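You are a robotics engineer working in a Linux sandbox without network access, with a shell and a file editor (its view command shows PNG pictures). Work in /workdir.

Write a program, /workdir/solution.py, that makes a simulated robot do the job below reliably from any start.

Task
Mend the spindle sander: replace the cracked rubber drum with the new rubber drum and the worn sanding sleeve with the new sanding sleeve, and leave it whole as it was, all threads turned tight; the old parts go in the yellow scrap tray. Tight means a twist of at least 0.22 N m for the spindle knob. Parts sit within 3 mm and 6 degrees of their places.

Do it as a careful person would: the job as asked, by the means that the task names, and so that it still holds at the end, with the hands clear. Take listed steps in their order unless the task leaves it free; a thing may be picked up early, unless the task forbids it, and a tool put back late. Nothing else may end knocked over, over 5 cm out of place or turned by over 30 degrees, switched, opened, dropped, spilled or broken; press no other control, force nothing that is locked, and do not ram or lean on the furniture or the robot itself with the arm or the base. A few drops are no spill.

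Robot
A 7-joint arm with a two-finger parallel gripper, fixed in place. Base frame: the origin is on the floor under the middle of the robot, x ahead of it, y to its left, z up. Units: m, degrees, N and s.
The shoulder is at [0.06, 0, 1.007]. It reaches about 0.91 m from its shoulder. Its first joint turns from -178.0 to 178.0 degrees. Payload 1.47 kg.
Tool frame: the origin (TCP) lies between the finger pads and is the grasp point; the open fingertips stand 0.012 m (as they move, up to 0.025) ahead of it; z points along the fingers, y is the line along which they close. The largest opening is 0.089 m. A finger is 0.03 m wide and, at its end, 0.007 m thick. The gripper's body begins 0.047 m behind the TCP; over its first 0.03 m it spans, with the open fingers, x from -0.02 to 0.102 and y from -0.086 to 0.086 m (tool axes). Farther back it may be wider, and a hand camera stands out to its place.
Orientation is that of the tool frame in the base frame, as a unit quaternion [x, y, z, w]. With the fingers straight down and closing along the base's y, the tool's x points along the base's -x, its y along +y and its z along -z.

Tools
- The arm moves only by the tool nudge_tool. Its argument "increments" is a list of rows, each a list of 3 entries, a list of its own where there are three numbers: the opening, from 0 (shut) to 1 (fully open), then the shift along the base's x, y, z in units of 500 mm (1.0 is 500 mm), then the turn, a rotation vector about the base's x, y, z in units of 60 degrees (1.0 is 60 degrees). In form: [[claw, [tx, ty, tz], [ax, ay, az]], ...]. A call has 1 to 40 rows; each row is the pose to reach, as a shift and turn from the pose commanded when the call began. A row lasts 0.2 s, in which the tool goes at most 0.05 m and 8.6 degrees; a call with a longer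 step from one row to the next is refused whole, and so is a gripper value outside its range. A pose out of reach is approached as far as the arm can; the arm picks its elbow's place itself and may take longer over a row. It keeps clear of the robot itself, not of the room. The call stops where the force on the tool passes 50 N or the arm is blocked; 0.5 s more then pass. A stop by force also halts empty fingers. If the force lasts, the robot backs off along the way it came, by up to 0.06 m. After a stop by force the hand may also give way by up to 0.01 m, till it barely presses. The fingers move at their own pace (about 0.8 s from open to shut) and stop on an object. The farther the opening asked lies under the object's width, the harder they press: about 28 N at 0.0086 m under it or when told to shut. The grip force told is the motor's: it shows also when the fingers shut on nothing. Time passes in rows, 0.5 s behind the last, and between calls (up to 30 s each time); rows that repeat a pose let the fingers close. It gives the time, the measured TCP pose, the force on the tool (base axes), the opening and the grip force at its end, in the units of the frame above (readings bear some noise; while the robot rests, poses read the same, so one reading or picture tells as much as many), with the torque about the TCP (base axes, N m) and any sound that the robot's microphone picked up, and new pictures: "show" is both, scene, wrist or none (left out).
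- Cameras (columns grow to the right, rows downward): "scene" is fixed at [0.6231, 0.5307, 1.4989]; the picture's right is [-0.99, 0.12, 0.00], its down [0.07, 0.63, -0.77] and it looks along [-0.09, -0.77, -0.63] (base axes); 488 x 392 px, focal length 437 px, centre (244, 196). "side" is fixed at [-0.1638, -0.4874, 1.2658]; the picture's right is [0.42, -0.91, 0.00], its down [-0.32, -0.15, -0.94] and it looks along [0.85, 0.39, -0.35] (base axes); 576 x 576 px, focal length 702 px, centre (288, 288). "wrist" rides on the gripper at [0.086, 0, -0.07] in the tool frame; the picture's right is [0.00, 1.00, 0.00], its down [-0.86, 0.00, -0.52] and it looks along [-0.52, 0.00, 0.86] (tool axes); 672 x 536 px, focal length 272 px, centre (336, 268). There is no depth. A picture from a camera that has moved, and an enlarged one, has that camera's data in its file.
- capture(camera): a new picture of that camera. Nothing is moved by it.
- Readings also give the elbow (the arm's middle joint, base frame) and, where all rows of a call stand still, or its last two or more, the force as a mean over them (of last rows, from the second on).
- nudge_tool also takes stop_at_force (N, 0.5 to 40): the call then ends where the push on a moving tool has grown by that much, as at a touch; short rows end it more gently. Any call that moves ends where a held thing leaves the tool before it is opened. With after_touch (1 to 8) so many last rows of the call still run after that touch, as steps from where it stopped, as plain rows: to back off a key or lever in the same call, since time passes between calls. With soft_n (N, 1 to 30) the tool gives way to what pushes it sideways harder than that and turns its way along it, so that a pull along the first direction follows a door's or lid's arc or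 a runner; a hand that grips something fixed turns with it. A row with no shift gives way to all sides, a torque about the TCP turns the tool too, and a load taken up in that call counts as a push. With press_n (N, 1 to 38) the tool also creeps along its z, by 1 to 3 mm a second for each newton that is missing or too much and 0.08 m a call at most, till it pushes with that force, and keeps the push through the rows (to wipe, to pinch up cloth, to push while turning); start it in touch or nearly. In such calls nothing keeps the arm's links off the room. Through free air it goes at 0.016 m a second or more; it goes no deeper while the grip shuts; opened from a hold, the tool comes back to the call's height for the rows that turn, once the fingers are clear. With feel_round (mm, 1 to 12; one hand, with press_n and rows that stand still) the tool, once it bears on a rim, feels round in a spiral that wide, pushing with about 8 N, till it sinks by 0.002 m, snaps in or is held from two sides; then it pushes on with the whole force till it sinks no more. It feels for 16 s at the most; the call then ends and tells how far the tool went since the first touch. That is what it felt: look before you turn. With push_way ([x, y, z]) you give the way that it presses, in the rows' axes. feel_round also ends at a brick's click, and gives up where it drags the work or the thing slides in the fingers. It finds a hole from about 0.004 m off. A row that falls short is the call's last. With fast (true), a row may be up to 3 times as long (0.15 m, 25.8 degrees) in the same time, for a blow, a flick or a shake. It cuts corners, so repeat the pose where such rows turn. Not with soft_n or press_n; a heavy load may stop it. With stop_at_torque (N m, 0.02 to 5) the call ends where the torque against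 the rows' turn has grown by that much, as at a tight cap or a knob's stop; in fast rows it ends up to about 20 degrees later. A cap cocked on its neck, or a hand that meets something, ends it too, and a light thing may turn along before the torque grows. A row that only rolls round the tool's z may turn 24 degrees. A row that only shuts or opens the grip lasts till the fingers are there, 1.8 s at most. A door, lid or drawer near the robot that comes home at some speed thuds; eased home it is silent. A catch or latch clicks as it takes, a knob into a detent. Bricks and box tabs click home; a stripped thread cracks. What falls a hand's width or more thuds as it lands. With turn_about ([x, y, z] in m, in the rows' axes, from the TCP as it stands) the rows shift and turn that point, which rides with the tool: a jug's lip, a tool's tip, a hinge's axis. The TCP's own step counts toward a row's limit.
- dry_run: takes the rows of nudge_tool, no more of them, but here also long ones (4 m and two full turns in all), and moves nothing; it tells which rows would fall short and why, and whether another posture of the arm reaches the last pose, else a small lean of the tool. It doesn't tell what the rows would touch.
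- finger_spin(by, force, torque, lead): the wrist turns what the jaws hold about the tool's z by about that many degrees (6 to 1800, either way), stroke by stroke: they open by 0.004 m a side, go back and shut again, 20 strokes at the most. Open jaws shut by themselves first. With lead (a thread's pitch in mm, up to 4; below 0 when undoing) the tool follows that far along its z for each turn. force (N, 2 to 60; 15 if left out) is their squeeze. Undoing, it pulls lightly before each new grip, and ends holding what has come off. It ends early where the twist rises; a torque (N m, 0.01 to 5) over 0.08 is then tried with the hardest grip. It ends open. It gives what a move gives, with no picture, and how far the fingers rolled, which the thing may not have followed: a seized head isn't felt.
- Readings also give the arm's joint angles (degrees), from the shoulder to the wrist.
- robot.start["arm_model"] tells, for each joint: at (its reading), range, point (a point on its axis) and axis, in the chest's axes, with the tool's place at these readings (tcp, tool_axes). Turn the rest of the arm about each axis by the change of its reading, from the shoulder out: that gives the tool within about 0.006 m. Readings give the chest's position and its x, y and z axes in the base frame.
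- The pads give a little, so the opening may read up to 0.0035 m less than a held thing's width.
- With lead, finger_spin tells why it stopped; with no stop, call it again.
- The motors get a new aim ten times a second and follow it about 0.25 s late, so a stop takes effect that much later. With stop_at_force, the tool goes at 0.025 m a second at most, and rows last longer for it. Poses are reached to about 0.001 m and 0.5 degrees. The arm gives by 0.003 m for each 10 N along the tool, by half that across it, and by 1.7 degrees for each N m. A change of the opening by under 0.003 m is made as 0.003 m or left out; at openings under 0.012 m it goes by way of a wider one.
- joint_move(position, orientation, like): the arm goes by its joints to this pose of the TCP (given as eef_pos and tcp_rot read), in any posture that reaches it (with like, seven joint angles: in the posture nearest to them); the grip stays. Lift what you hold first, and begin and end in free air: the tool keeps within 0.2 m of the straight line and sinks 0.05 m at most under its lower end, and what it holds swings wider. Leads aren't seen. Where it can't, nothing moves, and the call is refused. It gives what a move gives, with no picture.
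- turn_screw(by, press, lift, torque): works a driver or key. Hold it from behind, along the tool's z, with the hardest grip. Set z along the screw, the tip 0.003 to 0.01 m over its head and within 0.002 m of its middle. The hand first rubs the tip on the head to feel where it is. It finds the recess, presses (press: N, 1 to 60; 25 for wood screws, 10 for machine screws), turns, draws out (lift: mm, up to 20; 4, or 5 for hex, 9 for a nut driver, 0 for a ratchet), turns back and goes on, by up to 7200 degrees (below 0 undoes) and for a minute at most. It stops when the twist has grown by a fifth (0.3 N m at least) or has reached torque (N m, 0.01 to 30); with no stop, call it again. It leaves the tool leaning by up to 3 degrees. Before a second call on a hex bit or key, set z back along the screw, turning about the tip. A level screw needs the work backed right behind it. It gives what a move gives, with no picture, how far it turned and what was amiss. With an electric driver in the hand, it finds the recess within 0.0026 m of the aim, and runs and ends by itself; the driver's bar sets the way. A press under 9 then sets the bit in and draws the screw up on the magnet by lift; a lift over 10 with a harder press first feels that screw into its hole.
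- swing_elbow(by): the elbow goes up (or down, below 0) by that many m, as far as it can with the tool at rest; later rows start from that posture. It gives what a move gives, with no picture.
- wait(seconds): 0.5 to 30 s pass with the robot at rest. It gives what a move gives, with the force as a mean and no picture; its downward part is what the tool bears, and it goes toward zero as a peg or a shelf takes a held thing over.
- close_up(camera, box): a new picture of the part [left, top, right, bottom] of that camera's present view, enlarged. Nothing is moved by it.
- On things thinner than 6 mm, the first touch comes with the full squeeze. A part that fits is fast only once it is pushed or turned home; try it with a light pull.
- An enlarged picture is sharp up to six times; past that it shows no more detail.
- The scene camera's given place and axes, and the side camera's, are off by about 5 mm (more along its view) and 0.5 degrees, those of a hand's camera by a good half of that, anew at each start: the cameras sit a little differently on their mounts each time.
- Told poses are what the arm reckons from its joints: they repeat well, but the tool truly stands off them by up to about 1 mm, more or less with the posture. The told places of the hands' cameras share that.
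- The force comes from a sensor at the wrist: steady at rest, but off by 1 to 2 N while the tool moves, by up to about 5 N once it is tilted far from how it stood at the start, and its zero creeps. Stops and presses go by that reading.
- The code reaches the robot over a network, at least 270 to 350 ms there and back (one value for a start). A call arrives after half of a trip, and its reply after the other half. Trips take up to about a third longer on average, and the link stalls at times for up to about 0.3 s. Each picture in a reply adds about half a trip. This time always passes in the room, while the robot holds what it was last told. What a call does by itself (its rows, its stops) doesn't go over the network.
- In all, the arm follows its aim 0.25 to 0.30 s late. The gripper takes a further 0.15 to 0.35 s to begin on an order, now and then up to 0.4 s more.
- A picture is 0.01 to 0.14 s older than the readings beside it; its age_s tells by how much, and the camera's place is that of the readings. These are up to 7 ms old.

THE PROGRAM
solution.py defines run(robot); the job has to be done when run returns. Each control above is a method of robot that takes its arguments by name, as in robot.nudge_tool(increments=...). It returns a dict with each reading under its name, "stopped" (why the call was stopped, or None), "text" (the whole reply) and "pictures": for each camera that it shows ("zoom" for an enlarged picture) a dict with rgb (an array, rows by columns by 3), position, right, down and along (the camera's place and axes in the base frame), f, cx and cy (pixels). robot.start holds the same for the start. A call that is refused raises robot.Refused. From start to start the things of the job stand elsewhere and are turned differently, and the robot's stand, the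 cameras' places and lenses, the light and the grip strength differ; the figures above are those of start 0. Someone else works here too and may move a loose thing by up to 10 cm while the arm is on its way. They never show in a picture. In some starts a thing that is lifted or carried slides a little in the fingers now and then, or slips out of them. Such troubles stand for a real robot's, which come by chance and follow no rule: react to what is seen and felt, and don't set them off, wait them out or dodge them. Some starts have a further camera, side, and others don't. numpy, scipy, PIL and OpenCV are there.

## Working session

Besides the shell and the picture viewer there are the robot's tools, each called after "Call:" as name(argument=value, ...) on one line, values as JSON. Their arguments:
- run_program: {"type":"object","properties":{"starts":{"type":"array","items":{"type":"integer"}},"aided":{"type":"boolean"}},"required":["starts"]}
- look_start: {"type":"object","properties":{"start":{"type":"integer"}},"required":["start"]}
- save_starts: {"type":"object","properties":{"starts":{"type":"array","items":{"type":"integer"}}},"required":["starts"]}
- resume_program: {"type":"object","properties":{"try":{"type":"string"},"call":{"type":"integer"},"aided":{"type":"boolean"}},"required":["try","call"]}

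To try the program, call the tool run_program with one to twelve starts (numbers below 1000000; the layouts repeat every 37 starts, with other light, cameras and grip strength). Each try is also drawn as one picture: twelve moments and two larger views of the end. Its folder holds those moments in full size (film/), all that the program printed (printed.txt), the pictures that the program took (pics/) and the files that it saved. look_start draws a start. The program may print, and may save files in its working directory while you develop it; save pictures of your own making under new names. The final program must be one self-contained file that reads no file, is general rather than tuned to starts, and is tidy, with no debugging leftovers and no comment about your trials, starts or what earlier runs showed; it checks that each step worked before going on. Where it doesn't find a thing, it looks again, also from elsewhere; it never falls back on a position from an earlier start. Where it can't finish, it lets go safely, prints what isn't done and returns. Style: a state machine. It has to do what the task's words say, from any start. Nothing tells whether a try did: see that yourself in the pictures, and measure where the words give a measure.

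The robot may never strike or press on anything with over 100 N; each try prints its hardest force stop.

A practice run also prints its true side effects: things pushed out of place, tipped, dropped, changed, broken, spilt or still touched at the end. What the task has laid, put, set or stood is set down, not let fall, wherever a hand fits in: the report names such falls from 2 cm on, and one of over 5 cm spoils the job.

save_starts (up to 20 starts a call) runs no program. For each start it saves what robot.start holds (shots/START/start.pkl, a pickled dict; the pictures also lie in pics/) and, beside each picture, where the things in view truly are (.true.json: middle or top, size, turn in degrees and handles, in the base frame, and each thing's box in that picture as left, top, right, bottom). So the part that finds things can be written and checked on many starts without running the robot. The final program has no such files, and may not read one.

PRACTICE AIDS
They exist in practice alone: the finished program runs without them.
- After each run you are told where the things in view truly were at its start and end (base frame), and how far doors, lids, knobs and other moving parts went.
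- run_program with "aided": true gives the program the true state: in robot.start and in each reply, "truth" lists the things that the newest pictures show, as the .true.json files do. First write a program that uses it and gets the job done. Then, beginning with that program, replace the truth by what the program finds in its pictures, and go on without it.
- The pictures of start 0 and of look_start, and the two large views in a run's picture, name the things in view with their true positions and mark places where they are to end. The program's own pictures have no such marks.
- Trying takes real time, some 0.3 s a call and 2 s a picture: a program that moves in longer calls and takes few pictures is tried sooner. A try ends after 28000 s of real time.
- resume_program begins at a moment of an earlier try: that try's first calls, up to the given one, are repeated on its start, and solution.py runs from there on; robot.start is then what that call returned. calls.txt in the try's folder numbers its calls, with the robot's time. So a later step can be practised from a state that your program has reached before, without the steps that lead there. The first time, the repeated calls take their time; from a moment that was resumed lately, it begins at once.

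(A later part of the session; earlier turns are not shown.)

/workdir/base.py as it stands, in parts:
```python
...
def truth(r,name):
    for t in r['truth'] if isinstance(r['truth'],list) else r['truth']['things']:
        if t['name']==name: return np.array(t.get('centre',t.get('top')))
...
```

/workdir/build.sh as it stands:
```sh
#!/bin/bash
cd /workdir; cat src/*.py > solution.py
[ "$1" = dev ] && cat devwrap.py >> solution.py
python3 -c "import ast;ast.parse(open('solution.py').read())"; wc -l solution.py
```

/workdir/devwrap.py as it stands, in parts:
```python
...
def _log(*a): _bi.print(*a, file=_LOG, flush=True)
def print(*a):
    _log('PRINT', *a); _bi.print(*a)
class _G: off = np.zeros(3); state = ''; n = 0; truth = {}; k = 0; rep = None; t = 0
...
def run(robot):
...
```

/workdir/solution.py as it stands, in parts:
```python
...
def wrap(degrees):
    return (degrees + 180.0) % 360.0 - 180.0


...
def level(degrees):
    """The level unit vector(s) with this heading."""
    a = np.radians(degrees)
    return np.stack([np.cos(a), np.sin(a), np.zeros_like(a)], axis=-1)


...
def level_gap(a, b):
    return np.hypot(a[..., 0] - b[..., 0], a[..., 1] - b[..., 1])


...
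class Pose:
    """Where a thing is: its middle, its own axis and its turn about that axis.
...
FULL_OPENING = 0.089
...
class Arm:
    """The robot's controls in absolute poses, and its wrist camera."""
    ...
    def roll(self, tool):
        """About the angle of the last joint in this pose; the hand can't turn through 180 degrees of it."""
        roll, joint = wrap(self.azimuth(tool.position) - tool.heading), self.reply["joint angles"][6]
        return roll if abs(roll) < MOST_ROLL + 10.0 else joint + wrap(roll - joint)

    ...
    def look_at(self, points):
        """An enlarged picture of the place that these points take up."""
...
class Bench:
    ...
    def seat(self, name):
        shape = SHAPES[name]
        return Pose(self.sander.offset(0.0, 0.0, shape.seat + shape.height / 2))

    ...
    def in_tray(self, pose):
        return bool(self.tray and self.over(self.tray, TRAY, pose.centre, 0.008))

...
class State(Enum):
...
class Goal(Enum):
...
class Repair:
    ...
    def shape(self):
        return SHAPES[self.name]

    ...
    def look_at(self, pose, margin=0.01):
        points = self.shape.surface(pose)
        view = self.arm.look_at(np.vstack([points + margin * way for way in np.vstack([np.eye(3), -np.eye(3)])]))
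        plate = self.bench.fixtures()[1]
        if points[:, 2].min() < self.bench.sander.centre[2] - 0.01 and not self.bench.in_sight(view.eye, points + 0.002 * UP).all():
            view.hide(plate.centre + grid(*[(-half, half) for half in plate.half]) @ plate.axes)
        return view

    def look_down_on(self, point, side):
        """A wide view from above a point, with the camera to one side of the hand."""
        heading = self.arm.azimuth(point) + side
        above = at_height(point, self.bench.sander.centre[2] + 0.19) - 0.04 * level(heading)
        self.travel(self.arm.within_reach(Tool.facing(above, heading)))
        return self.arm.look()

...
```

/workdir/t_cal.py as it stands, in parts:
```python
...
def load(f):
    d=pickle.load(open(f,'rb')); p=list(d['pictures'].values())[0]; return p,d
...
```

```bash
cd /workdir && cat devwrap.py mkresume.py lg.sh dev.py t_plan.py; ls runs; cat x_knob.py
```

```text
# ======================= development wrapper =======================
import pickle as _pk, time as _tm, traceback as _tb, builtins as _bi
_LOG = open('log.txt', 'w')
def _log(*a): _bi.print(*a, file=_LOG, flush=True)
def print(*a):
    _log('PRINT', *a); _bi.print(*a)
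class _G: off = np.zeros(3); state = ''; n = 0; truth = {}; k = 0; rep = None; t = 0
class _Proxy:
    def __init__(s, r): s._r = r; s.start = r.start; s.Refused = r.Refused; _truth(r.start)
    def __getattr__(s, name):
        f = getattr(s._r, name)
        def call(**kw):
            _G.n += 1
            r = f(**kw); _truth(r)
            if 'eef_pos' in r:
                _G.t = r['time_s']
                inc = kw.get('increments'); o = {k: v for k, v in kw.items() if k not in ('increments', 'like', 'orientation', 'position')}
                tl = Tool(np.array(r['eef_pos']), Rot.from_quat(r['tcp_rot']))
                ex = [l for l in r['text'].split('\n') if not l.startswith(('time_s', 'eef_pos', 'tcp_rot', 'contact_force', 'ft_torque', 'opening', 'grip_force', 'joint angles', 'elbow', 'chest', 'mean force', 'stopped', 'truth', 'joints allow')) and l.strip()]
                _log(f"#{_G.n} {r['time_s']:.1f} {name[:6]} {len(inc) if inc else ''} {o or ''} p{r['eef_pos']} h{tl.heading:.0f} l{angle_between(tl.axes[2], -UP):.1f} F{r['contact_force']} Tz{r['ft_torque'][2]} op{r['opening']} g{r['grip_force']} j{[round(j) for j in r['joint angles']]}", ('STOP ' + r['stopped'][:150]) if r['stopped'] else '', ex or '')
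            else:
                for p in r['pictures'].values(): p['call'] = _G.n
                _log(f'#{_G.n} {name}', r['text'][:600] if name == 'dry_run' else '')
            return r
        return call
def _truth(r):
    for t in r.get('truth') or []:
        o = _G.truth.get(t['name']); _G.truth[t['name']] = t
        if o and (t['name'] in SHAPES or t['name'] in ('scrap tray', 'sander leaflet')) and 'centre' in t and _G.rep and (t['name'] != _G.rep.name or not _G.rep.arm.holding and _G.state in ('pick', 'search')) and (np.linalg.norm(np.subtract(o['centre'], t['centre'])) > 0.0025):
            _log('   MOVED', t['name'], o['centre'], '->', t['centre'], t.get('tilt'))
_vi = View.__init__
def _vinit(s, picture, mount=np.zeros(6)):
    _vi(s, picture, mount); s.call = picture.get('call', 0)
View.__init__ = _vinit
_match = match
def match(views, shape, guess, freedoms, allowed=None, keep=3):
    import sys
    t = _tm.process_time(); m = _match(views, shape, guess, freedoms, allowed, keep); t = _tm.process_time() - t
    who = sys._getframe(1).f_code.co_name
    name = next((n for n in SHAPES if SHAPES[n] is shape), 'scrap tray' if shape is TRAY else 'sander leaflet' if shape is LEAFLET else 'plate' if shape is PLATE else 'insert')
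    if m.pose is None: return m
    _G.k += 1
    tr = _G.truth.get(name); o = ''
    if tr and 'centre' in tr: o = f"err{((m.pose.centre - tr['centre']) * 1000).round(1)} truetilt {tr.get('tilt')}"
    if who == 'measure_held' and tr:
        a = _G.rep.arm.pose; o += f" TRUEHELD{(a.axes @ (np.array(tr['centre']) + _G.off - a.position) * 1000).round(1)} held{(_G.rep.held.centre * 1000).round(1)} meas{(a.relate(m.pose).centre * 1000).round(1)}"
    _log(f"   M{_G.k} v{[v.call for v in views]} {who} {name} s{m.score:.2f} c{views[0].colour_score(shape, m.pose.stacked())[0]:.2f} at{m.pose.centre.round(4)} d{((m.pose.centre - guess.centre) * 1000).round(1)} tilt{m.pose.tilt:.1f} dt{angle_between(m.pose.axis, guess.axis):.1f} spin{m.pose.spin:.0f} {o} {t:.1f}s")
    v = views[0]; im = (255 * (v.rgb / 255.) ** 0.6).astype(np.uint8).copy(); im[v.free == 0] //= 2
    for pts, vis in shape.outline(m.pose.stacked(), v.eye):
        for (x, y), k in zip(v.project(pts)[0], vis[0]):
            if k and abs(x) < 3000 and abs(y) < 3000: cv2.circle(im, (int(x * 16), int(y * 16)), 18, (0, 255, 0), -1, cv2.LINE_AA, 4)
    cv2.putText(im, f'M{_G.k} #{v.call} {who} {m.score:.2f}', (5, 525), 0, 0.7, (255, 255, 0), 2)
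    if who not in ('insert_rim', 'unchanged_score') and (m.score > 0.2 or who.startswith('measure')): cv2.imwrite(f'm{_G.k:03d}.jpg', im[..., ::-1], [1, 80])
    _REC.append(dict(k=_G.k, who=who, name=name, calls=[v.call for v in views], guess=vars(guess), pose=vars(m.pose), score=m.score, truth=tr,
                     mount=_G.rep.arm.mount, tool=(_G.rep.arm.pose.position, _G.rep.arm.pose.turn.as_quat()), opening=_G.rep.arm.reply['opening']))
    return m
_REC = []
_cal = calibrate
def calibrate(views, centre):
    m, c = _cal(views, centre); k = _G.truth.get('spindle knob')
    _log('   CAL', (m[:3] * 1000).round(2), np.degrees(m[3:]).round(2), c.round(5), ((c - at_height(k['centre'], 0.824)) * 1000).round(2) if k else '')
    if k: _G.off = c - at_height(k['centre'], 0.824)
    return m, c
def _trace(name):
    f = getattr(Repair, name)
    def g(self):
        _G.state = name
        _log(f'== {name.upper()} {self.name} t={_G.t} next call {_G.n + 1}')
        _pk.dump(dict(state=name, insert=self.insert, bench=None if self.bench is None else {k: (vars(v) if isinstance(v, Pose) else {a: vars(b) for a, b in v.items()} if isinstance(v, dict) else v) for k, v in vars(self.bench).items()},
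                      left=len(self.steps), held=self.held and vars(self.held), seen=self.seen and vars(self.seen), holding=self.arm.holding, opening=self.arm.opening, mount=self.arm.mount, last_seen=self.last_seen, knob_free=self.knob_free, off=_G.off,
                      start_pose=(self.arm.start_pose.position, self.arm.start_pose.turn.as_quat())),
                 open(f'state_{_G.n:04d}_{name}.pkl', 'wb'))
        return f(self)
    setattr(Repair, name, g)
for _s in State:
    if _s is not State.END: _trace(_s.name.lower())
_RESUME = None
def _restore(robot):
    import base64, zlib
    st = _pk.loads(zlib.decompress(base64.b64decode(_RESUME))); pr = _Proxy(robot)
    w = dict(st['wrist'], rgb=np.zeros((536, 672, 3), np.uint8))
    pr.start = {**robot.start, **st['start'], 'pictures': {'wrist': w}}
    if 'eef_pos' not in pr.start: pr.start.update({k: v for k, v in robot.wait(seconds=0.5).items() if k != 'pictures'})
    rep = Repair(pr); arm = rep.arm
    if 'start_pose' in st: arm.start_pose = Tool(st['start_pose'][0], Rot.from_quat(st['start_pose'][1]))
    else:
        v = arm.start_view; R = v.told_axes @ np.column_stack([[0, 1, 0], [-0.857, 0, -0.515], [-0.515, 0, 0.857]]).T
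        arm.start_pose = Tool(v.told_eye - R @ np.array([0.086, 0, -0.07]), Rot.from_matrix(R))
    b = st['bench']; rep.insert = st['insert']; rep.bench = Bench(Pose(**b['sander']))
    rep.bench.leaflet = b['leaflet'] and Pose(**b['leaflet']); rep.bench.tray = b['tray'] and Pose(**b['tray'])
    rep.bench.parts = {k: Pose(**v) for k, v in b['parts'].items()}
    rep.planner = Planner(arm, rep.bench); rep.steps = rep.steps[len(rep.steps) - st['left']:]
    rep.held = st['held'] and Pose(**st['held']); rep.seen = st.get('seen') and Pose(**st['seen'])
    arm.holding, arm.opening, arm.mount = st['holding'], st['opening'], st['mount']
    rep.last_seen, rep.knob_free = st['last_seen'], st['knob_free']; _G.off = st.get('off', np.zeros(3)); _G.n = st['call']
    return rep, State[st['state'].upper()]
def _main(rep, state):
    rep.run(state)
def run(robot):
    t = _tm.process_time()
    try:
        _G.rep, state = _restore(robot) if _RESUME else (Repair(_Proxy(robot)), State.LOCATE)
        _main(_G.rep, state)
    except Exception:
        print(_tb.format_exc()[-1500:])
    _log('END', _G.t, 'cpu', _tm.process_time() - t); _pk.dump(_REC, open('rec.pkl', 'wb'))
# mkresume.py RUN_DIR CALL [extra.py] : dev build that continues from a state snapshot
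import sys,glob,pickle,base64,subprocess,re,zlib,numpy as np
d,call=sys.argv[1],int(sys.argv[2])
subprocess.run(['./build.sh','dev'])
fs=sorted((int(re.search(r'state_(\d+)',f).group(1)),__import__('os').path.getmtime(f),f) for f in glob.glob(d+'/state_*.pkl'))
f=[x for x in fs if x[0]<=call][-1][2]; print(f)
st=pickle.load(open(f,'rb'))
import json
sp=pickle.load(open(f"shots/{int(d.split('start')[-1])%37}/start.pkl",'rb'))
w=json.load(open(d+'/pics/000_wrist.json')); 
st['wrist']={k:w[k] for k in ('position','right','down','along','f','cx','cy')}
st['start']={k:sp[k] for k in ('arm_model','chest position')}
st['call']=call
blob=base64.b64encode(zlib.compress(pickle.dumps(st))).decode()
open('solution.py','a').write(f'\n_RESUME = {blob!r}\n'+(open(sys.argv[3]).read() if len(sys.argv)>3 else ''))
#!/bin/bash
# lg.sh dir from to : compact log between two patterns
grep -v "find_part\|insert_rim\|find_tray" $1/log.txt | awk "/$2/,/$3/" | sed 's/ j\[[^]]*\]//; s/truetilt/tt/; s/stopped in row/row/; s/the force on the tool changed by as much as was asked.*/touch/; s/ [0-9.]*s$//' | cut -c1-${4:-210}
import glob,pickle,json,numpy as np,cv2
def source(): return ''.join(open(f).read() for f in sorted(glob.glob('/workdir/src/*.py')))
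open('/workdir/core.py','w').write(source())
from core import *
from mont import mont
def loadp(f):
    d=pickle.load(open(f,'rb')); return list(d['pictures'].values())[0],d
def loadpng(f):
    p=json.load(open(f[:-4]+'.json')); p['rgb']=cv2.imread(f)[...,::-1].copy(); return p
def tru(d,n):
    for t in d['truth']:
        if t['name']==n: return t
def draw(view,shape,pose,im=None,gamma=0.6,col=(0,255,0)):
    if im is None: im=(255*(view.rgb/255.)**gamma).astype(np.uint8).copy()
    for pts,vis in shape.outline(pose.stacked(),view.eye):
        for (u,v),k in zip(view.project(pts)[0],vis[0]):
            if k and abs(u)<3000 and abs(v)<3000: cv2.circle(im,(int(round(u*16)),int(round(v*16))),16,col,-1,cv2.LINE_AA,4)
    return im
import re
def picmap(d):
    calls=[int(m.group(1)) for l in open(d+'/log.txt') if (m:=re.match(r'#(\d+) (capture|close_up)',l))]
    files=[f for f in sorted(glob.glob(d+'/pics/*.png'),key=lambda f:int(f.split('/')[-1].split('_')[0])) if not f.split('/')[-1].startswith('000')]
    return dict(zip(calls,files))
def recs(pattern,name=None,who=None):
    for d in sorted(glob.glob(pattern)):
        try: rec=pickle.load(open(d+'/rec.pkl','rb'))
        except FileNotFoundError: continue
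        pm=picmap(d)
        for r in rec:
            if (name is None or r['name']==name) and (who is None or r['who'] in who) and r['calls'][0] in pm:
                r['dir']=d; r['files']=[pm[c] for c in r['calls']]
                yield r
def viewof(r,i=0):
    v=View(loadpng(r['files'][i]),r['mount'])
    if 'wrist' in r['files'][i] and i==0 and len(r['files'])==1:
        tool=toolof(r)
        for box in finger_boxes(r['opening'])+[PALM_BOX]: v.hide(tool.to_base(grid(*box)))
    return v
def toolof(r): return Tool(r['tool'][0],Rot.from_quat(r['tool'][1]))
def crop(v,p,rad,im=None,size=520):
    c=v.project(p.centre); s=int(rad/v.pixel_size(p.centre))
    if im is None: im=(255*(v.rgb/255.)**0.7).astype(np.uint8)
    x,y=int(c[0]),int(c[1]); return cv2.resize(im[max(y-s,0):y+s,max(x-s,0):x+s],(size,size),interpolation=cv2.INTER_CUBIC)
# offline check of the planner on all layouts with a kinematic stand-in for the arm
from dev import *
from tab2 import things
import time,sys
class R:
    Refused=KeyError
for s in ([int(a) for a in sys.argv[1:]] or range(37)):
    T=things(s); R.start=pickle.load(open(f'shots/{s}/start.pkl','rb')); rep=Repair(R); arm=rep.arm
    k=T['spindle knob']; b=rep.bench=Bench(Pose(at_height(k['centre'],.824),spin=k['yaw'])); pl=rep.planner=Planner(arm,b)
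    b.tray=Pose(at_height(T['yellow scrap tray']['top'],.77),spin=T['yellow scrap tray']['yaw'])
    # leaflet from the start's wrist/side pictures
    best=Match()
    for c in ('side','scene','wrist'):
        v=View(R.start['pictures'][c]); sd=b.sander
        m=match([v],LEAFLET,Pose(sd.offset(0,.18,.048),spin=sd.spin),[Freedom(.3,.008,shift=level(sd.spin)),Freedom(.08,.008,shift=level(sd.spin+90))]+spinning(14,2),keep=4); best=max(best,m)
    b.leaflet=best.pose; d=best.pose.centre-b.sander.centre
    for n in (NEW_DRUM,NEW_SLEEVE): b.parts[n]=b.standing(n,np.array(T[n]['centre']))
    az=arm.azimuth(b.sander.centre); arm.pose=arm.aim=Tool.facing(b.sander.offset(0,-.05,.25),az+90); arm.reply=dict(arm.reply); arm.reply['joint angles']=[0]*7
    def go(t,load=None):
        w=pl.way(t,load); arm.pose=arm.aim=t; return max(c.position[2] for c in w)
    o=f'{s:2d} leaf {d@level(b.sander.spin):.2f} {d@level(b.sander.spin+90):.2f} s{best.score:.2f}'; t0=time.time()
    try:
      while rep.steps:
        n=rep.name; p=b.parts[n]; tool=rep.choose_grip(p); arm.opening=rep.shape.width+SPARE_OPENING
        c=pl._cost(n,p,tool,b.blocks([n])); go(pl.hover(n,p,tool)); rep.held=tool.relate(p); b.parts.pop(n); arm.opening=rep.shape.width-rep.shape.squeeze
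        arm.pose=arm.aim=tool.moved((rep.clear_height(p)-p.centre[2])*UP)
        over=arm.overreach(arm.pose)
        tg,t2=rep.choose_target(); c2=pl._cost(n,tg,t2,b.blocks([n])); go(t2.moved((rep.clear_height(tg)-tg.centre[2])*UP),rep.shape.surface(rep.held)); b.parts[n]=tg; arm.pose=arm.aim=pl.hover(n,tg,t2)
        d=tg.centre-b.sander.centre; lean=angle_between(tool.axes[2],-UP)
        if lean>1 or c>.15 or c2>.15 or over>0: o+=f' | {n[:8]} r{arm.roll(tool):.0f} l{lean:.0f} c{c:.2f},{c2:.2f} o{over:.3f}'
        if rep.goal is Goal.ASIDE or not(b.on_spindle(tg) or b.in_tray(tg)): o+=f' ({d@level(b.sander.spin):.2f},{d@level(b.sander.spin+90):.2f})'
        if rep.goal is Goal.ASIDE or b.on_spindle(tg) or b.in_tray(tg): rep.steps.pop(0)
    except Setback as e: o+=f' FAIL {n} {e}'
    print(o,f'{time.time()-t0:.1f}s',flush=True)
003_start0
004_start0
005_start0
006_start0
007_start0
008_start0
009_start0
010_start0
011_start0
012_start0
013_start0
014_start1
014_start2
014_start23
014_start3
014_start32
014_start34
014_start6
014_start7
015_start0
015_start1
015_start20
015_start34
016_start1
016_start10
016_start11
016_start12
016_start2
016_start3
016_start4
016_start5
016_start6
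016_start7
016_start8
016_start9
017_start2
018_start2
def _main(rep, state):
    arm, b = rep.arm, rep.bench
    P = b.sander.offset(-0.04, -0.165); az = arm.azimuth(P)
    arm.move(Tool.facing(at_height(P, 0.95), -45))
    arm.move(Tool.facing(at_height(P, 0.90), -45, LEAN))
    arm.move(Tool.facing(at_height(P, Z), -45, LEAN))
    arm.set_opening(0.06)
    arm.move(Tool.facing(at_height(P, 0.95), -45, LEAN)); arm.move(Tool.facing(at_height(P, 0.95), -45, 0))
    arm.look(); t = _G.truth[KNOB]; _bi.print(t)
    c = np.array(t['centre']) + _G.off
    for h, z in ((45, 0.86), (45, 0.81), (90, 0.83), (-45, 0.94), (-135, 0.86)):
        arm.move(Tool.facing(at_height(c, 0.95), h)); arm.move(Tool.facing(at_height(c, z), h))
        v = arm.look_at(SHAPES[KNOB].surface(Pose(c))); arm.move(Tool.facing(at_height(c, 0.95), h))
LEAN, Z = 108, 0.80
```

View /workdir/start0/pics/000_scene.png

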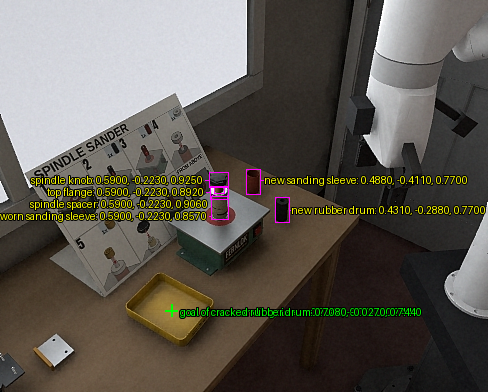

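```bash
cd /workdir && grep -n -B12 -A3 "left the tool" runs/016_start1/log.txt runs/016_start11/log.txt | grep -v "find_part\|find_tray" | sed 's/ j\[[^]]*\]//' | cut -c18-260; grep -h "find_tray" runs/016_*/log.txt | awk '{for(i=1;i<=NF;i++) if($i ~ /^s0/) print $i}' | sort | uniq -c | tr '\n' ' '; python3 -c "
import pickle
d=pickle.load(open('shots/0/start.pkl','rb')); print(d['arm_model'])"; cat shots/0/pics/*scene*.true.json | head -c 1500
```

```text
og.txt-101-#56 278.6 nudge_ 1  p[0.4835, -0.4009, 0.9637] h47 l0.2 F[-0.1, 0.4, -0.1] Tz0.01 op0.0396 g0.1  ["joints allow a turn about the tool's z of: [290.0, -90.0]"]
og.txt-102-#57 281.2 nudge_ 8 {'stop_at_force': 6.0} p[0.4837, -0.4005, 0.9255] h47 l0.2 F[0.0, 0.2, -0.1] Tz0.02 op0.0396 g0.1  ["joints allow a turn about the tool's z of: [290.0, -90.0]"]
og.txt-103-#58 282.4 nudge_ 1  p[0.4837, -0.4005, 0.9256] h47 l0.2 F[-0.1, 0.2, 0.0] Tz0.02 op0.0396 g0.1  ["joints allow a turn about the tool's z of: [290.0, -90.0]"]
og.txt-104-#59 284.1 nudge_ 1  p[0.4837, -0.4005, 0.9256] h47 l0.2 F[-0.1, 0.1, 0.0] Tz0.02 op0.0221 g27.7  ["joints allow a turn about the tool's z of: [290.0, -90.0]"]
og.txt-105-#60 close_up
og.txt-106-   M37 v[60] measure_held spindle spacer s0.39 c0.81 at[ 0.4837 -0.4008  0.9057] d[ 0.3 -0.2 -0.5] tilt0.2 dt0.0 spin0 err[-1.3 -0.8 -0.3] truetilt 0 TRUEHELD[ 0.4  0.7 19.4] held[-0.3 -0.  19.4] meas[-0.2  0.3 19.9] 0.2s
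og.txt-107-== LIFT spindle spacer t=284.1 next call 61
og.txt-108-#61 287.6 nudge_ 9 {'stop_at_force': 30.0} p[0.4834, -0.4004, 0.9689] h47 l0.2 F[0.0, 0.3, -0.6] Tz0.0 op0.0221 g27.8  ["joints allow a turn about the tool's z of: [290.0, -90.0]"]
og.txt-109-#62 close_up
og.txt-110-   M38 v[62] measure_held spindle spacer s0.59 c1.00 at[ 0.4834 -0.4008  0.9486] d[-0.1 -0.1 -0.4] tilt0.2 dt0.1 spin0 err[-0.6 -0.8 -0.4] truetilt 0 TRUEHELD[-0.1  0.2 19.7] held[-0.3  0.3 19.4] meas[-0.3  0.3 20.3] 0.3s
og.txt-111-   M39 v[62] unchanged_score spindle spacer s0.57 c1.00 at[ 0.4834 -0.4007  0.9487] d[-0.   0.  -0.3] tilt0.2 dt0.0 spin0 err[-0.6 -0.7 -0.3] truetilt 0 0.0s
og.txt-112-== PLACE spindle spacer t=287.6 next call 63
og.txt:113:#63 290.7 nudge_ 3  p[0.4012, -0.4083, 0.9692] h40 l0.4 F[-0.2, 0.1, 0.1] Tz0.01 op0.0092 g0.1 STOP stopped in row 3: the held thing left the tool; the commanded pose is now the measured one ["joints allow a turn about the tool's z 
og.txt-114-PRINT PLACE, spindle spacer: it slipped out of the fingers
og.txt-115-== RECOVER spindle spacer t=290.7 next call 64
og.txt-116-#64 292.4 nudge_ 1  p[0.4012, -0.4083, 0.9691] h40 l0.4 F[-0.1, 0.1, -0.1] Tz0.01 op0.0403 g0.1  ["joints allow a turn about the tool's z of: [270.0, -80.0]"]

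log.txt-229-== PICK cracked rubber drum t=387.0 next call 131
log.txt-230-#131 390.1 nudge_ 1  p[0.7468, -0.0547, 0.8398] h85 l0.3 F[-0.1, -0.6, -0.2] Tz0.0 op0.0491 g0.2  ["joints allow a turn about the tool's z of: [280.0, -100.0]"]
log.txt-231-#132 392.4 nudge_ 4  p[0.7346, -0.0542, 0.967] h85 l0.3 F[0.1, 0.1, 0.3] Tz-0.01 op0.0491 g0.1  ["joints allow a turn about the tool's z of: [270.0, -90.0]"]
log.txt-232-#133 394.7 nudge_ 7  p[0.6258, -0.2606, 0.9664] h66 l12.2 F[0.5, -0.5, 0.8] Tz0.03 op0.0491 g0.2  ["joints allow a turn about the tool's z of: [280.0, -90.0]"]
log.txt-233-#134 395.8 nudge_ 1  p[0.6255, -0.2608, 0.9668] h66 l12.1 F[-0.3, -0.3, 1.1] Tz0.01 op0.0491 g0.1  ["joints allow a turn about the tool's z of: [280.0, -90.0]"]
log.txt-234-#135 396.9 nudge_ 1  p[0.6255, -0.2609, 0.9668] h66 l12.1 F[-0.4, -0.3, 1.1] Tz0.0 op0.0491 g0.0  ["joints allow a turn about the tool's z of: [280.0, -90.0]"]
log.txt-235-#136 400.9 nudge_ 16 {'stop_at_force': 6.0} p[0.6255, -0.2612, 0.8889] h66 l12.1 F[-0.2, -0.6, 0.9] Tz0.02 op0.0491 g0.1  ["joints allow a turn about the tool's z of: [290.0, -110.0]"]
log.txt-236-#137 402.0 nudge_ 1  p[0.6255, -0.2612, 0.8892] h66 l12.1 F[-0.2, -0.4, 1.2] Tz0.02 op0.0491 g0.1  ["joints allow a turn about the tool's z of: [290.0, -110.0]"]
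log.txt-237-#138 403.4 nudge_ 1  p[0.6251, -0.2611, 0.8892] h65 l12.1 F[-1.9, 0.0, 1.6] Tz0.01 op0.0312 g25.0  ["joints allow a turn about the tool's z of: [290.0, -110.0]"]
log.txt-238-#139 close_up
log.txt-239-   M75 v[139] measure_held cracked rubber drum s0.43 c0.77 at[ 0.627  -0.259   0.8564] d[ 0.8 -0.5 -0.7] tilt0.2 dt0.0 spin0 err[ 1.  -1.  -0.6] truetilt 0 TRUEHELD[-4.   0.6 31.8] held[-4.   0.  31.9] meas[-4.3  1.  32.6] 0.2s
log.txt-240-== LIFT cracked rubber drum t=403.4 next call 140
log.txt:241:#140 408.5 nudge_ 20 {'stop_at_force': 30.0} p[0.6257, -0.2609, 0.9835] h65 l12.0 F[0.0, -0.7, 0.9] Tz0.02 op0.0212 g0.0 STOP stopped in row 19: the held thing left the tool; the commanded pose is now the measured one ["joints allo
log.txt-242-PRINT LIFT, cracked rubber drum: it slipped out of the fingers
log.txt-243-== RECOVER cracked rubber drum t=408.5 next call 141
log.txt-244-#141 410.3 nudge_ 1  p[0.6258, -0.2608, 0.9836] h65 l12.1 F[0.0, -0.7, 1.0] Tz0.01 op0.0491 g0.1  ["joints allow a turn about the tool's z of: [280.0, -90.0]"]
      1 s0.15       1 s0.18       1 s0.23       3 s0.24       1 s0.25       1 s0.26       3 s0.29       2 s0.30       5 s0.31       4 s0.32       1 s0.33       2 s0.34       2 s0.39       1 s0.41       1 s0.42       1 s0.46       2 s0.47       2 s0.48       1 s0.49       5 s0.51       2 s0.52       3 s0.53       6 s0.54       4 s0.55       6 s0.56       5 s0.57       4 s0.58       4 s0.59       8 s0.60       2 s0.61       1 s0.62       3 s0.63       1 s0.64       6 s0.65       3 s0.67      10 s0.68       2 s0.69       2 s0.70       1 s0.71       3 s0.72       1 s0.73       1 s0.74       5 s0.75       6 s0.76       5 s0.77       8 s0.78       1 s0.79       2 s0.80       4 s0.82       1 s0.84 {'at': [80.89, -42.12, -40.93, 112.49, -26.56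, 100.65, -137.13], 'range': [[-175.0, 175.0], [-116.0, 118.0], [-175.0, 175.0], [-3.0, 181.0], [-175.0, 175.0], [-95.0, 178.0], [-175.0, 175.0]], 'point': [[0.06, 0.0, 0.0], [0.06, 0.0, 0.0], [0.0289, -0.194, 0.2173], [0.0675, -0.1704, 0.2439], [0.3284, 0.0245, 0.3753], [0.3284, 0.0245, 0.3753], [0.3841, 0.0762, 0.2782]], 'axis': [[0.0, 0.0, 1.0], [-0.9874, 0.1583, 0.0], [-0.1062, -0.6623, 0.7417], [-0.6691, 0.5994, 0.4394], [0.7203, 0.6687, 0.1845], [-0.6804, 0.7329, -0.0001], [-0.0002, -0.0003, -1.0]], 'slides': [False, False, False, False, False, False, False], 'tcp': [0.384, 0.0761, 0.1284], 'tool_axes': [[-1.0, 0.0, 0.0002], [0.0, 1.0, -0.0003], [-0.0002, -0.0003, -1.0]]}
{"time_s": 0.0, "things": [{"name": "new rubber drum", "centre": [0.431, -0.288, 0.77], "size": [0.032, 0.032, 0.06], "yaw": -67.0, "tilt": 0, "foot_top_z": [0.74, 0.8], "box": [275, 197, 289, 222]}, {"name": "new sanding sleeve", "centre": [0.488, -0.411, 0.77], "size": [0.036, 0.036, 0.059], "yaw": -141.0, "tilt": 0, "foot_top_z": [0.74, 0.799], "box": [246, 169, 260, 194]}, {"name": "top flange", "centre": [0.59, -0.223, 0.892], "size": [0.036, 0.038, 0.011], "yaw": -135.0, "tilt": 0, "foot_top_z": [0.887, 0.898], "box": [210, 186, 228, 199]}, {"name": "spindle spacer", "centre": [0.59, -0.223, 0.906], "size": [0.021, 0.022, 0.016], "yaw": -135.0, "tilt": 0, "foot_top_z": [0.898, 0.914], "box": [214, 186, 224, 193]}, {"name": "spindle knob", "centre": [0.59, -0.223, 0.925], "size": [0.038, 0.038, 0.022], "yaw": -135.0, "tilt": 0, "foot_top_z": [0.914, 0.936], "box": [209, 172, 228, 187]}, {"name": "worn sanding sleeve", "centre": [0.59, -0.223, 0.857], "size": [0.036, 0.036, 0.059], "yaw": -135.0, "tilt": 0, "foot_top_z": [0.827, 0.886], "box": [211, 196, 228, 219]}, {"name": "yellow scrap tray",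 "top": [0.708, -0.027, 0.744], "size": [0.104, 0.144], "yaw": -129.0}]}
```

```bash
cd /workdir && python3 - <<'E'
s=open('devwrap.py').read()
s=s.replace("""            _G.n += 1
            r = f(**kw); _truth(r)
""","""            _G.n += 1
            if name == 'nudge_tool' and _G.rep: kw = _inject(kw)
            r = f(**kw); _truth(r)
""")
s=s.replace("def _truth(r):","""_DROP = dict(chance=0.0, most=0, left=None, rng=None, done=0, only=None)
def _inject(kw):
    arm, D = _G.rep.arm, _DROP
    if not arm.holding: D['left'] = None; return kw
    if D['rng'] is None: D['rng'] = np.random.default_rng(int(np.asarray(arm.start_view.rgb, np.int64).sum() + abs(arm.pose.position[0]) * 1e4))
    if D['left'] is None:
        tall = _G.rep.shape.height > 0.03
        go = D['rng'].random() < D['chance'] and D['done'] < D['most'] and (not D['only'] or _G.rep.name in D['only'])
        D['left'] = D['rng'].uniform(0.05, 0.33 if tall else 0.17) if go else np.inf
    rows, at = kw['increments'], np.zeros(3)
    for i, row in enumerate(rows):
        p = 0.5 * np.array(row[1]); D['left'] -= np.linalg.norm(p - at); at = p
        if D['left'] < 0:
            D['left'] = np.inf; D['done'] += 1; w = (_G.rep.shape.width + 0.02) / FULL_OPENING
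            new = rows[:i] + [[w] + r[1:] for r in rows[i:i + 4]]
            new += [new[-1]] * (i + 4 - len(new))
            _log('   INJECT drop', _G.rep.name, 'row', i); _G.injected = True
            return dict(kw, increments=new)
    return kw
_grips = Arm.grips
Arm.grips = lambda s: _grips(s) and not (s.holding and s.reply['opening'] > _G.rep.shape.width + 0.008)
def _truth(r):""")
open('devwrap.py','w').write(s)
E
cat > x_drop.py <<'E'
_DROP.update(chance=1.0, most=99)
_mv = Arm.move
Arm.move = lambda s, goal, step=0.035: _mv(s, goal, min(step, 0.02) if s.holding else step)
_DATA = []
def _search(self):
    b, name, arm = self.bench, self.name, self.arm
    at = self.last_seen; self.robot.wait(seconds=4.0)
    _G.truth.pop(name, None)
    for c in self.robot.start['pictures']:
        if c != 'wrist' and name not in _G.truth: _G.robot.n = 0; _truth(_G.robot._r.capture(camera=c)); _G.n += 1; _log(f'#{_G.n} capture')
    t = _G.truth.get(name)
    side = np.copysign(90.0, -arm.roll(arm.pose))
    for k, point in enumerate([at] + ([np.array(t['centre'])] if t and t['centre'][2] > 0.7 else [])):
        v = self.look_down_on(point, side * (1 - 2 * k)); t = _G.truth.get(name)
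        if t and t['centre'][2] > 0.7:
            z = self.look_at(Pose(np.array(t['centre']) + _G.off), 0.025)
            _DATA.append(dict(name=name, wide=v.call, zoom=z.call, truth=t, off=_G.off, mount=arm.mount, tool=(arm.pose.position, arm.pose.turn.as_quat()), opening=arm.reply['opening'], point=point,
                              sander=vars(b.sander), tray=b.tray and vars(b.tray), leaflet=b.leaflet and vars(b.leaflet), parts={n: vars(p) for n, p in b.parts.items()}, all=dict(_G.truth)))
    uv = lambda p: [round(float((np.array(p) - b.sander.centre) @ level(b.sander.spin + a)), 3) for a in (0, 90)]
    _log('   REST', name, 'from', uv(at), 'to', t and (uv(t['centre']), t['centre'][2], 'tilt', t['tilt'], 'yaw', round(wrap(t['yaw'] - b.sander.spin)), 'size', t['size'], 'tray' if b.in_tray(Pose(np.array(t['centre']))) else ''))
    _pk.dump(_DATA, open('data.pkl', 'wb'))
    if t and level_gap(np.array(t['centre']), b.sander.centre) < 0.006 and self.goal is not Goal.SPINDLE:
        b.parts[name] = b.seat(name); return State.PICK
    if t and t['centre'][2] > 0.7: b.parts[name] = Pose(np.array(t['centre']))
    self.steps.pop(0); self.setbacks = 0; self.last_seen = None
    return State.PICK if len(self.steps) > 3 else State.RETREAT
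Repair.search = _search
Repair.update_neighbours = lambda s, v: None
def _main(rep, state):
    _G.robot = rep.robot; rep.run(state)
E
./build.sh dev; cat x_drop.py >> solution.py
```

```text
1590 solution.py
```

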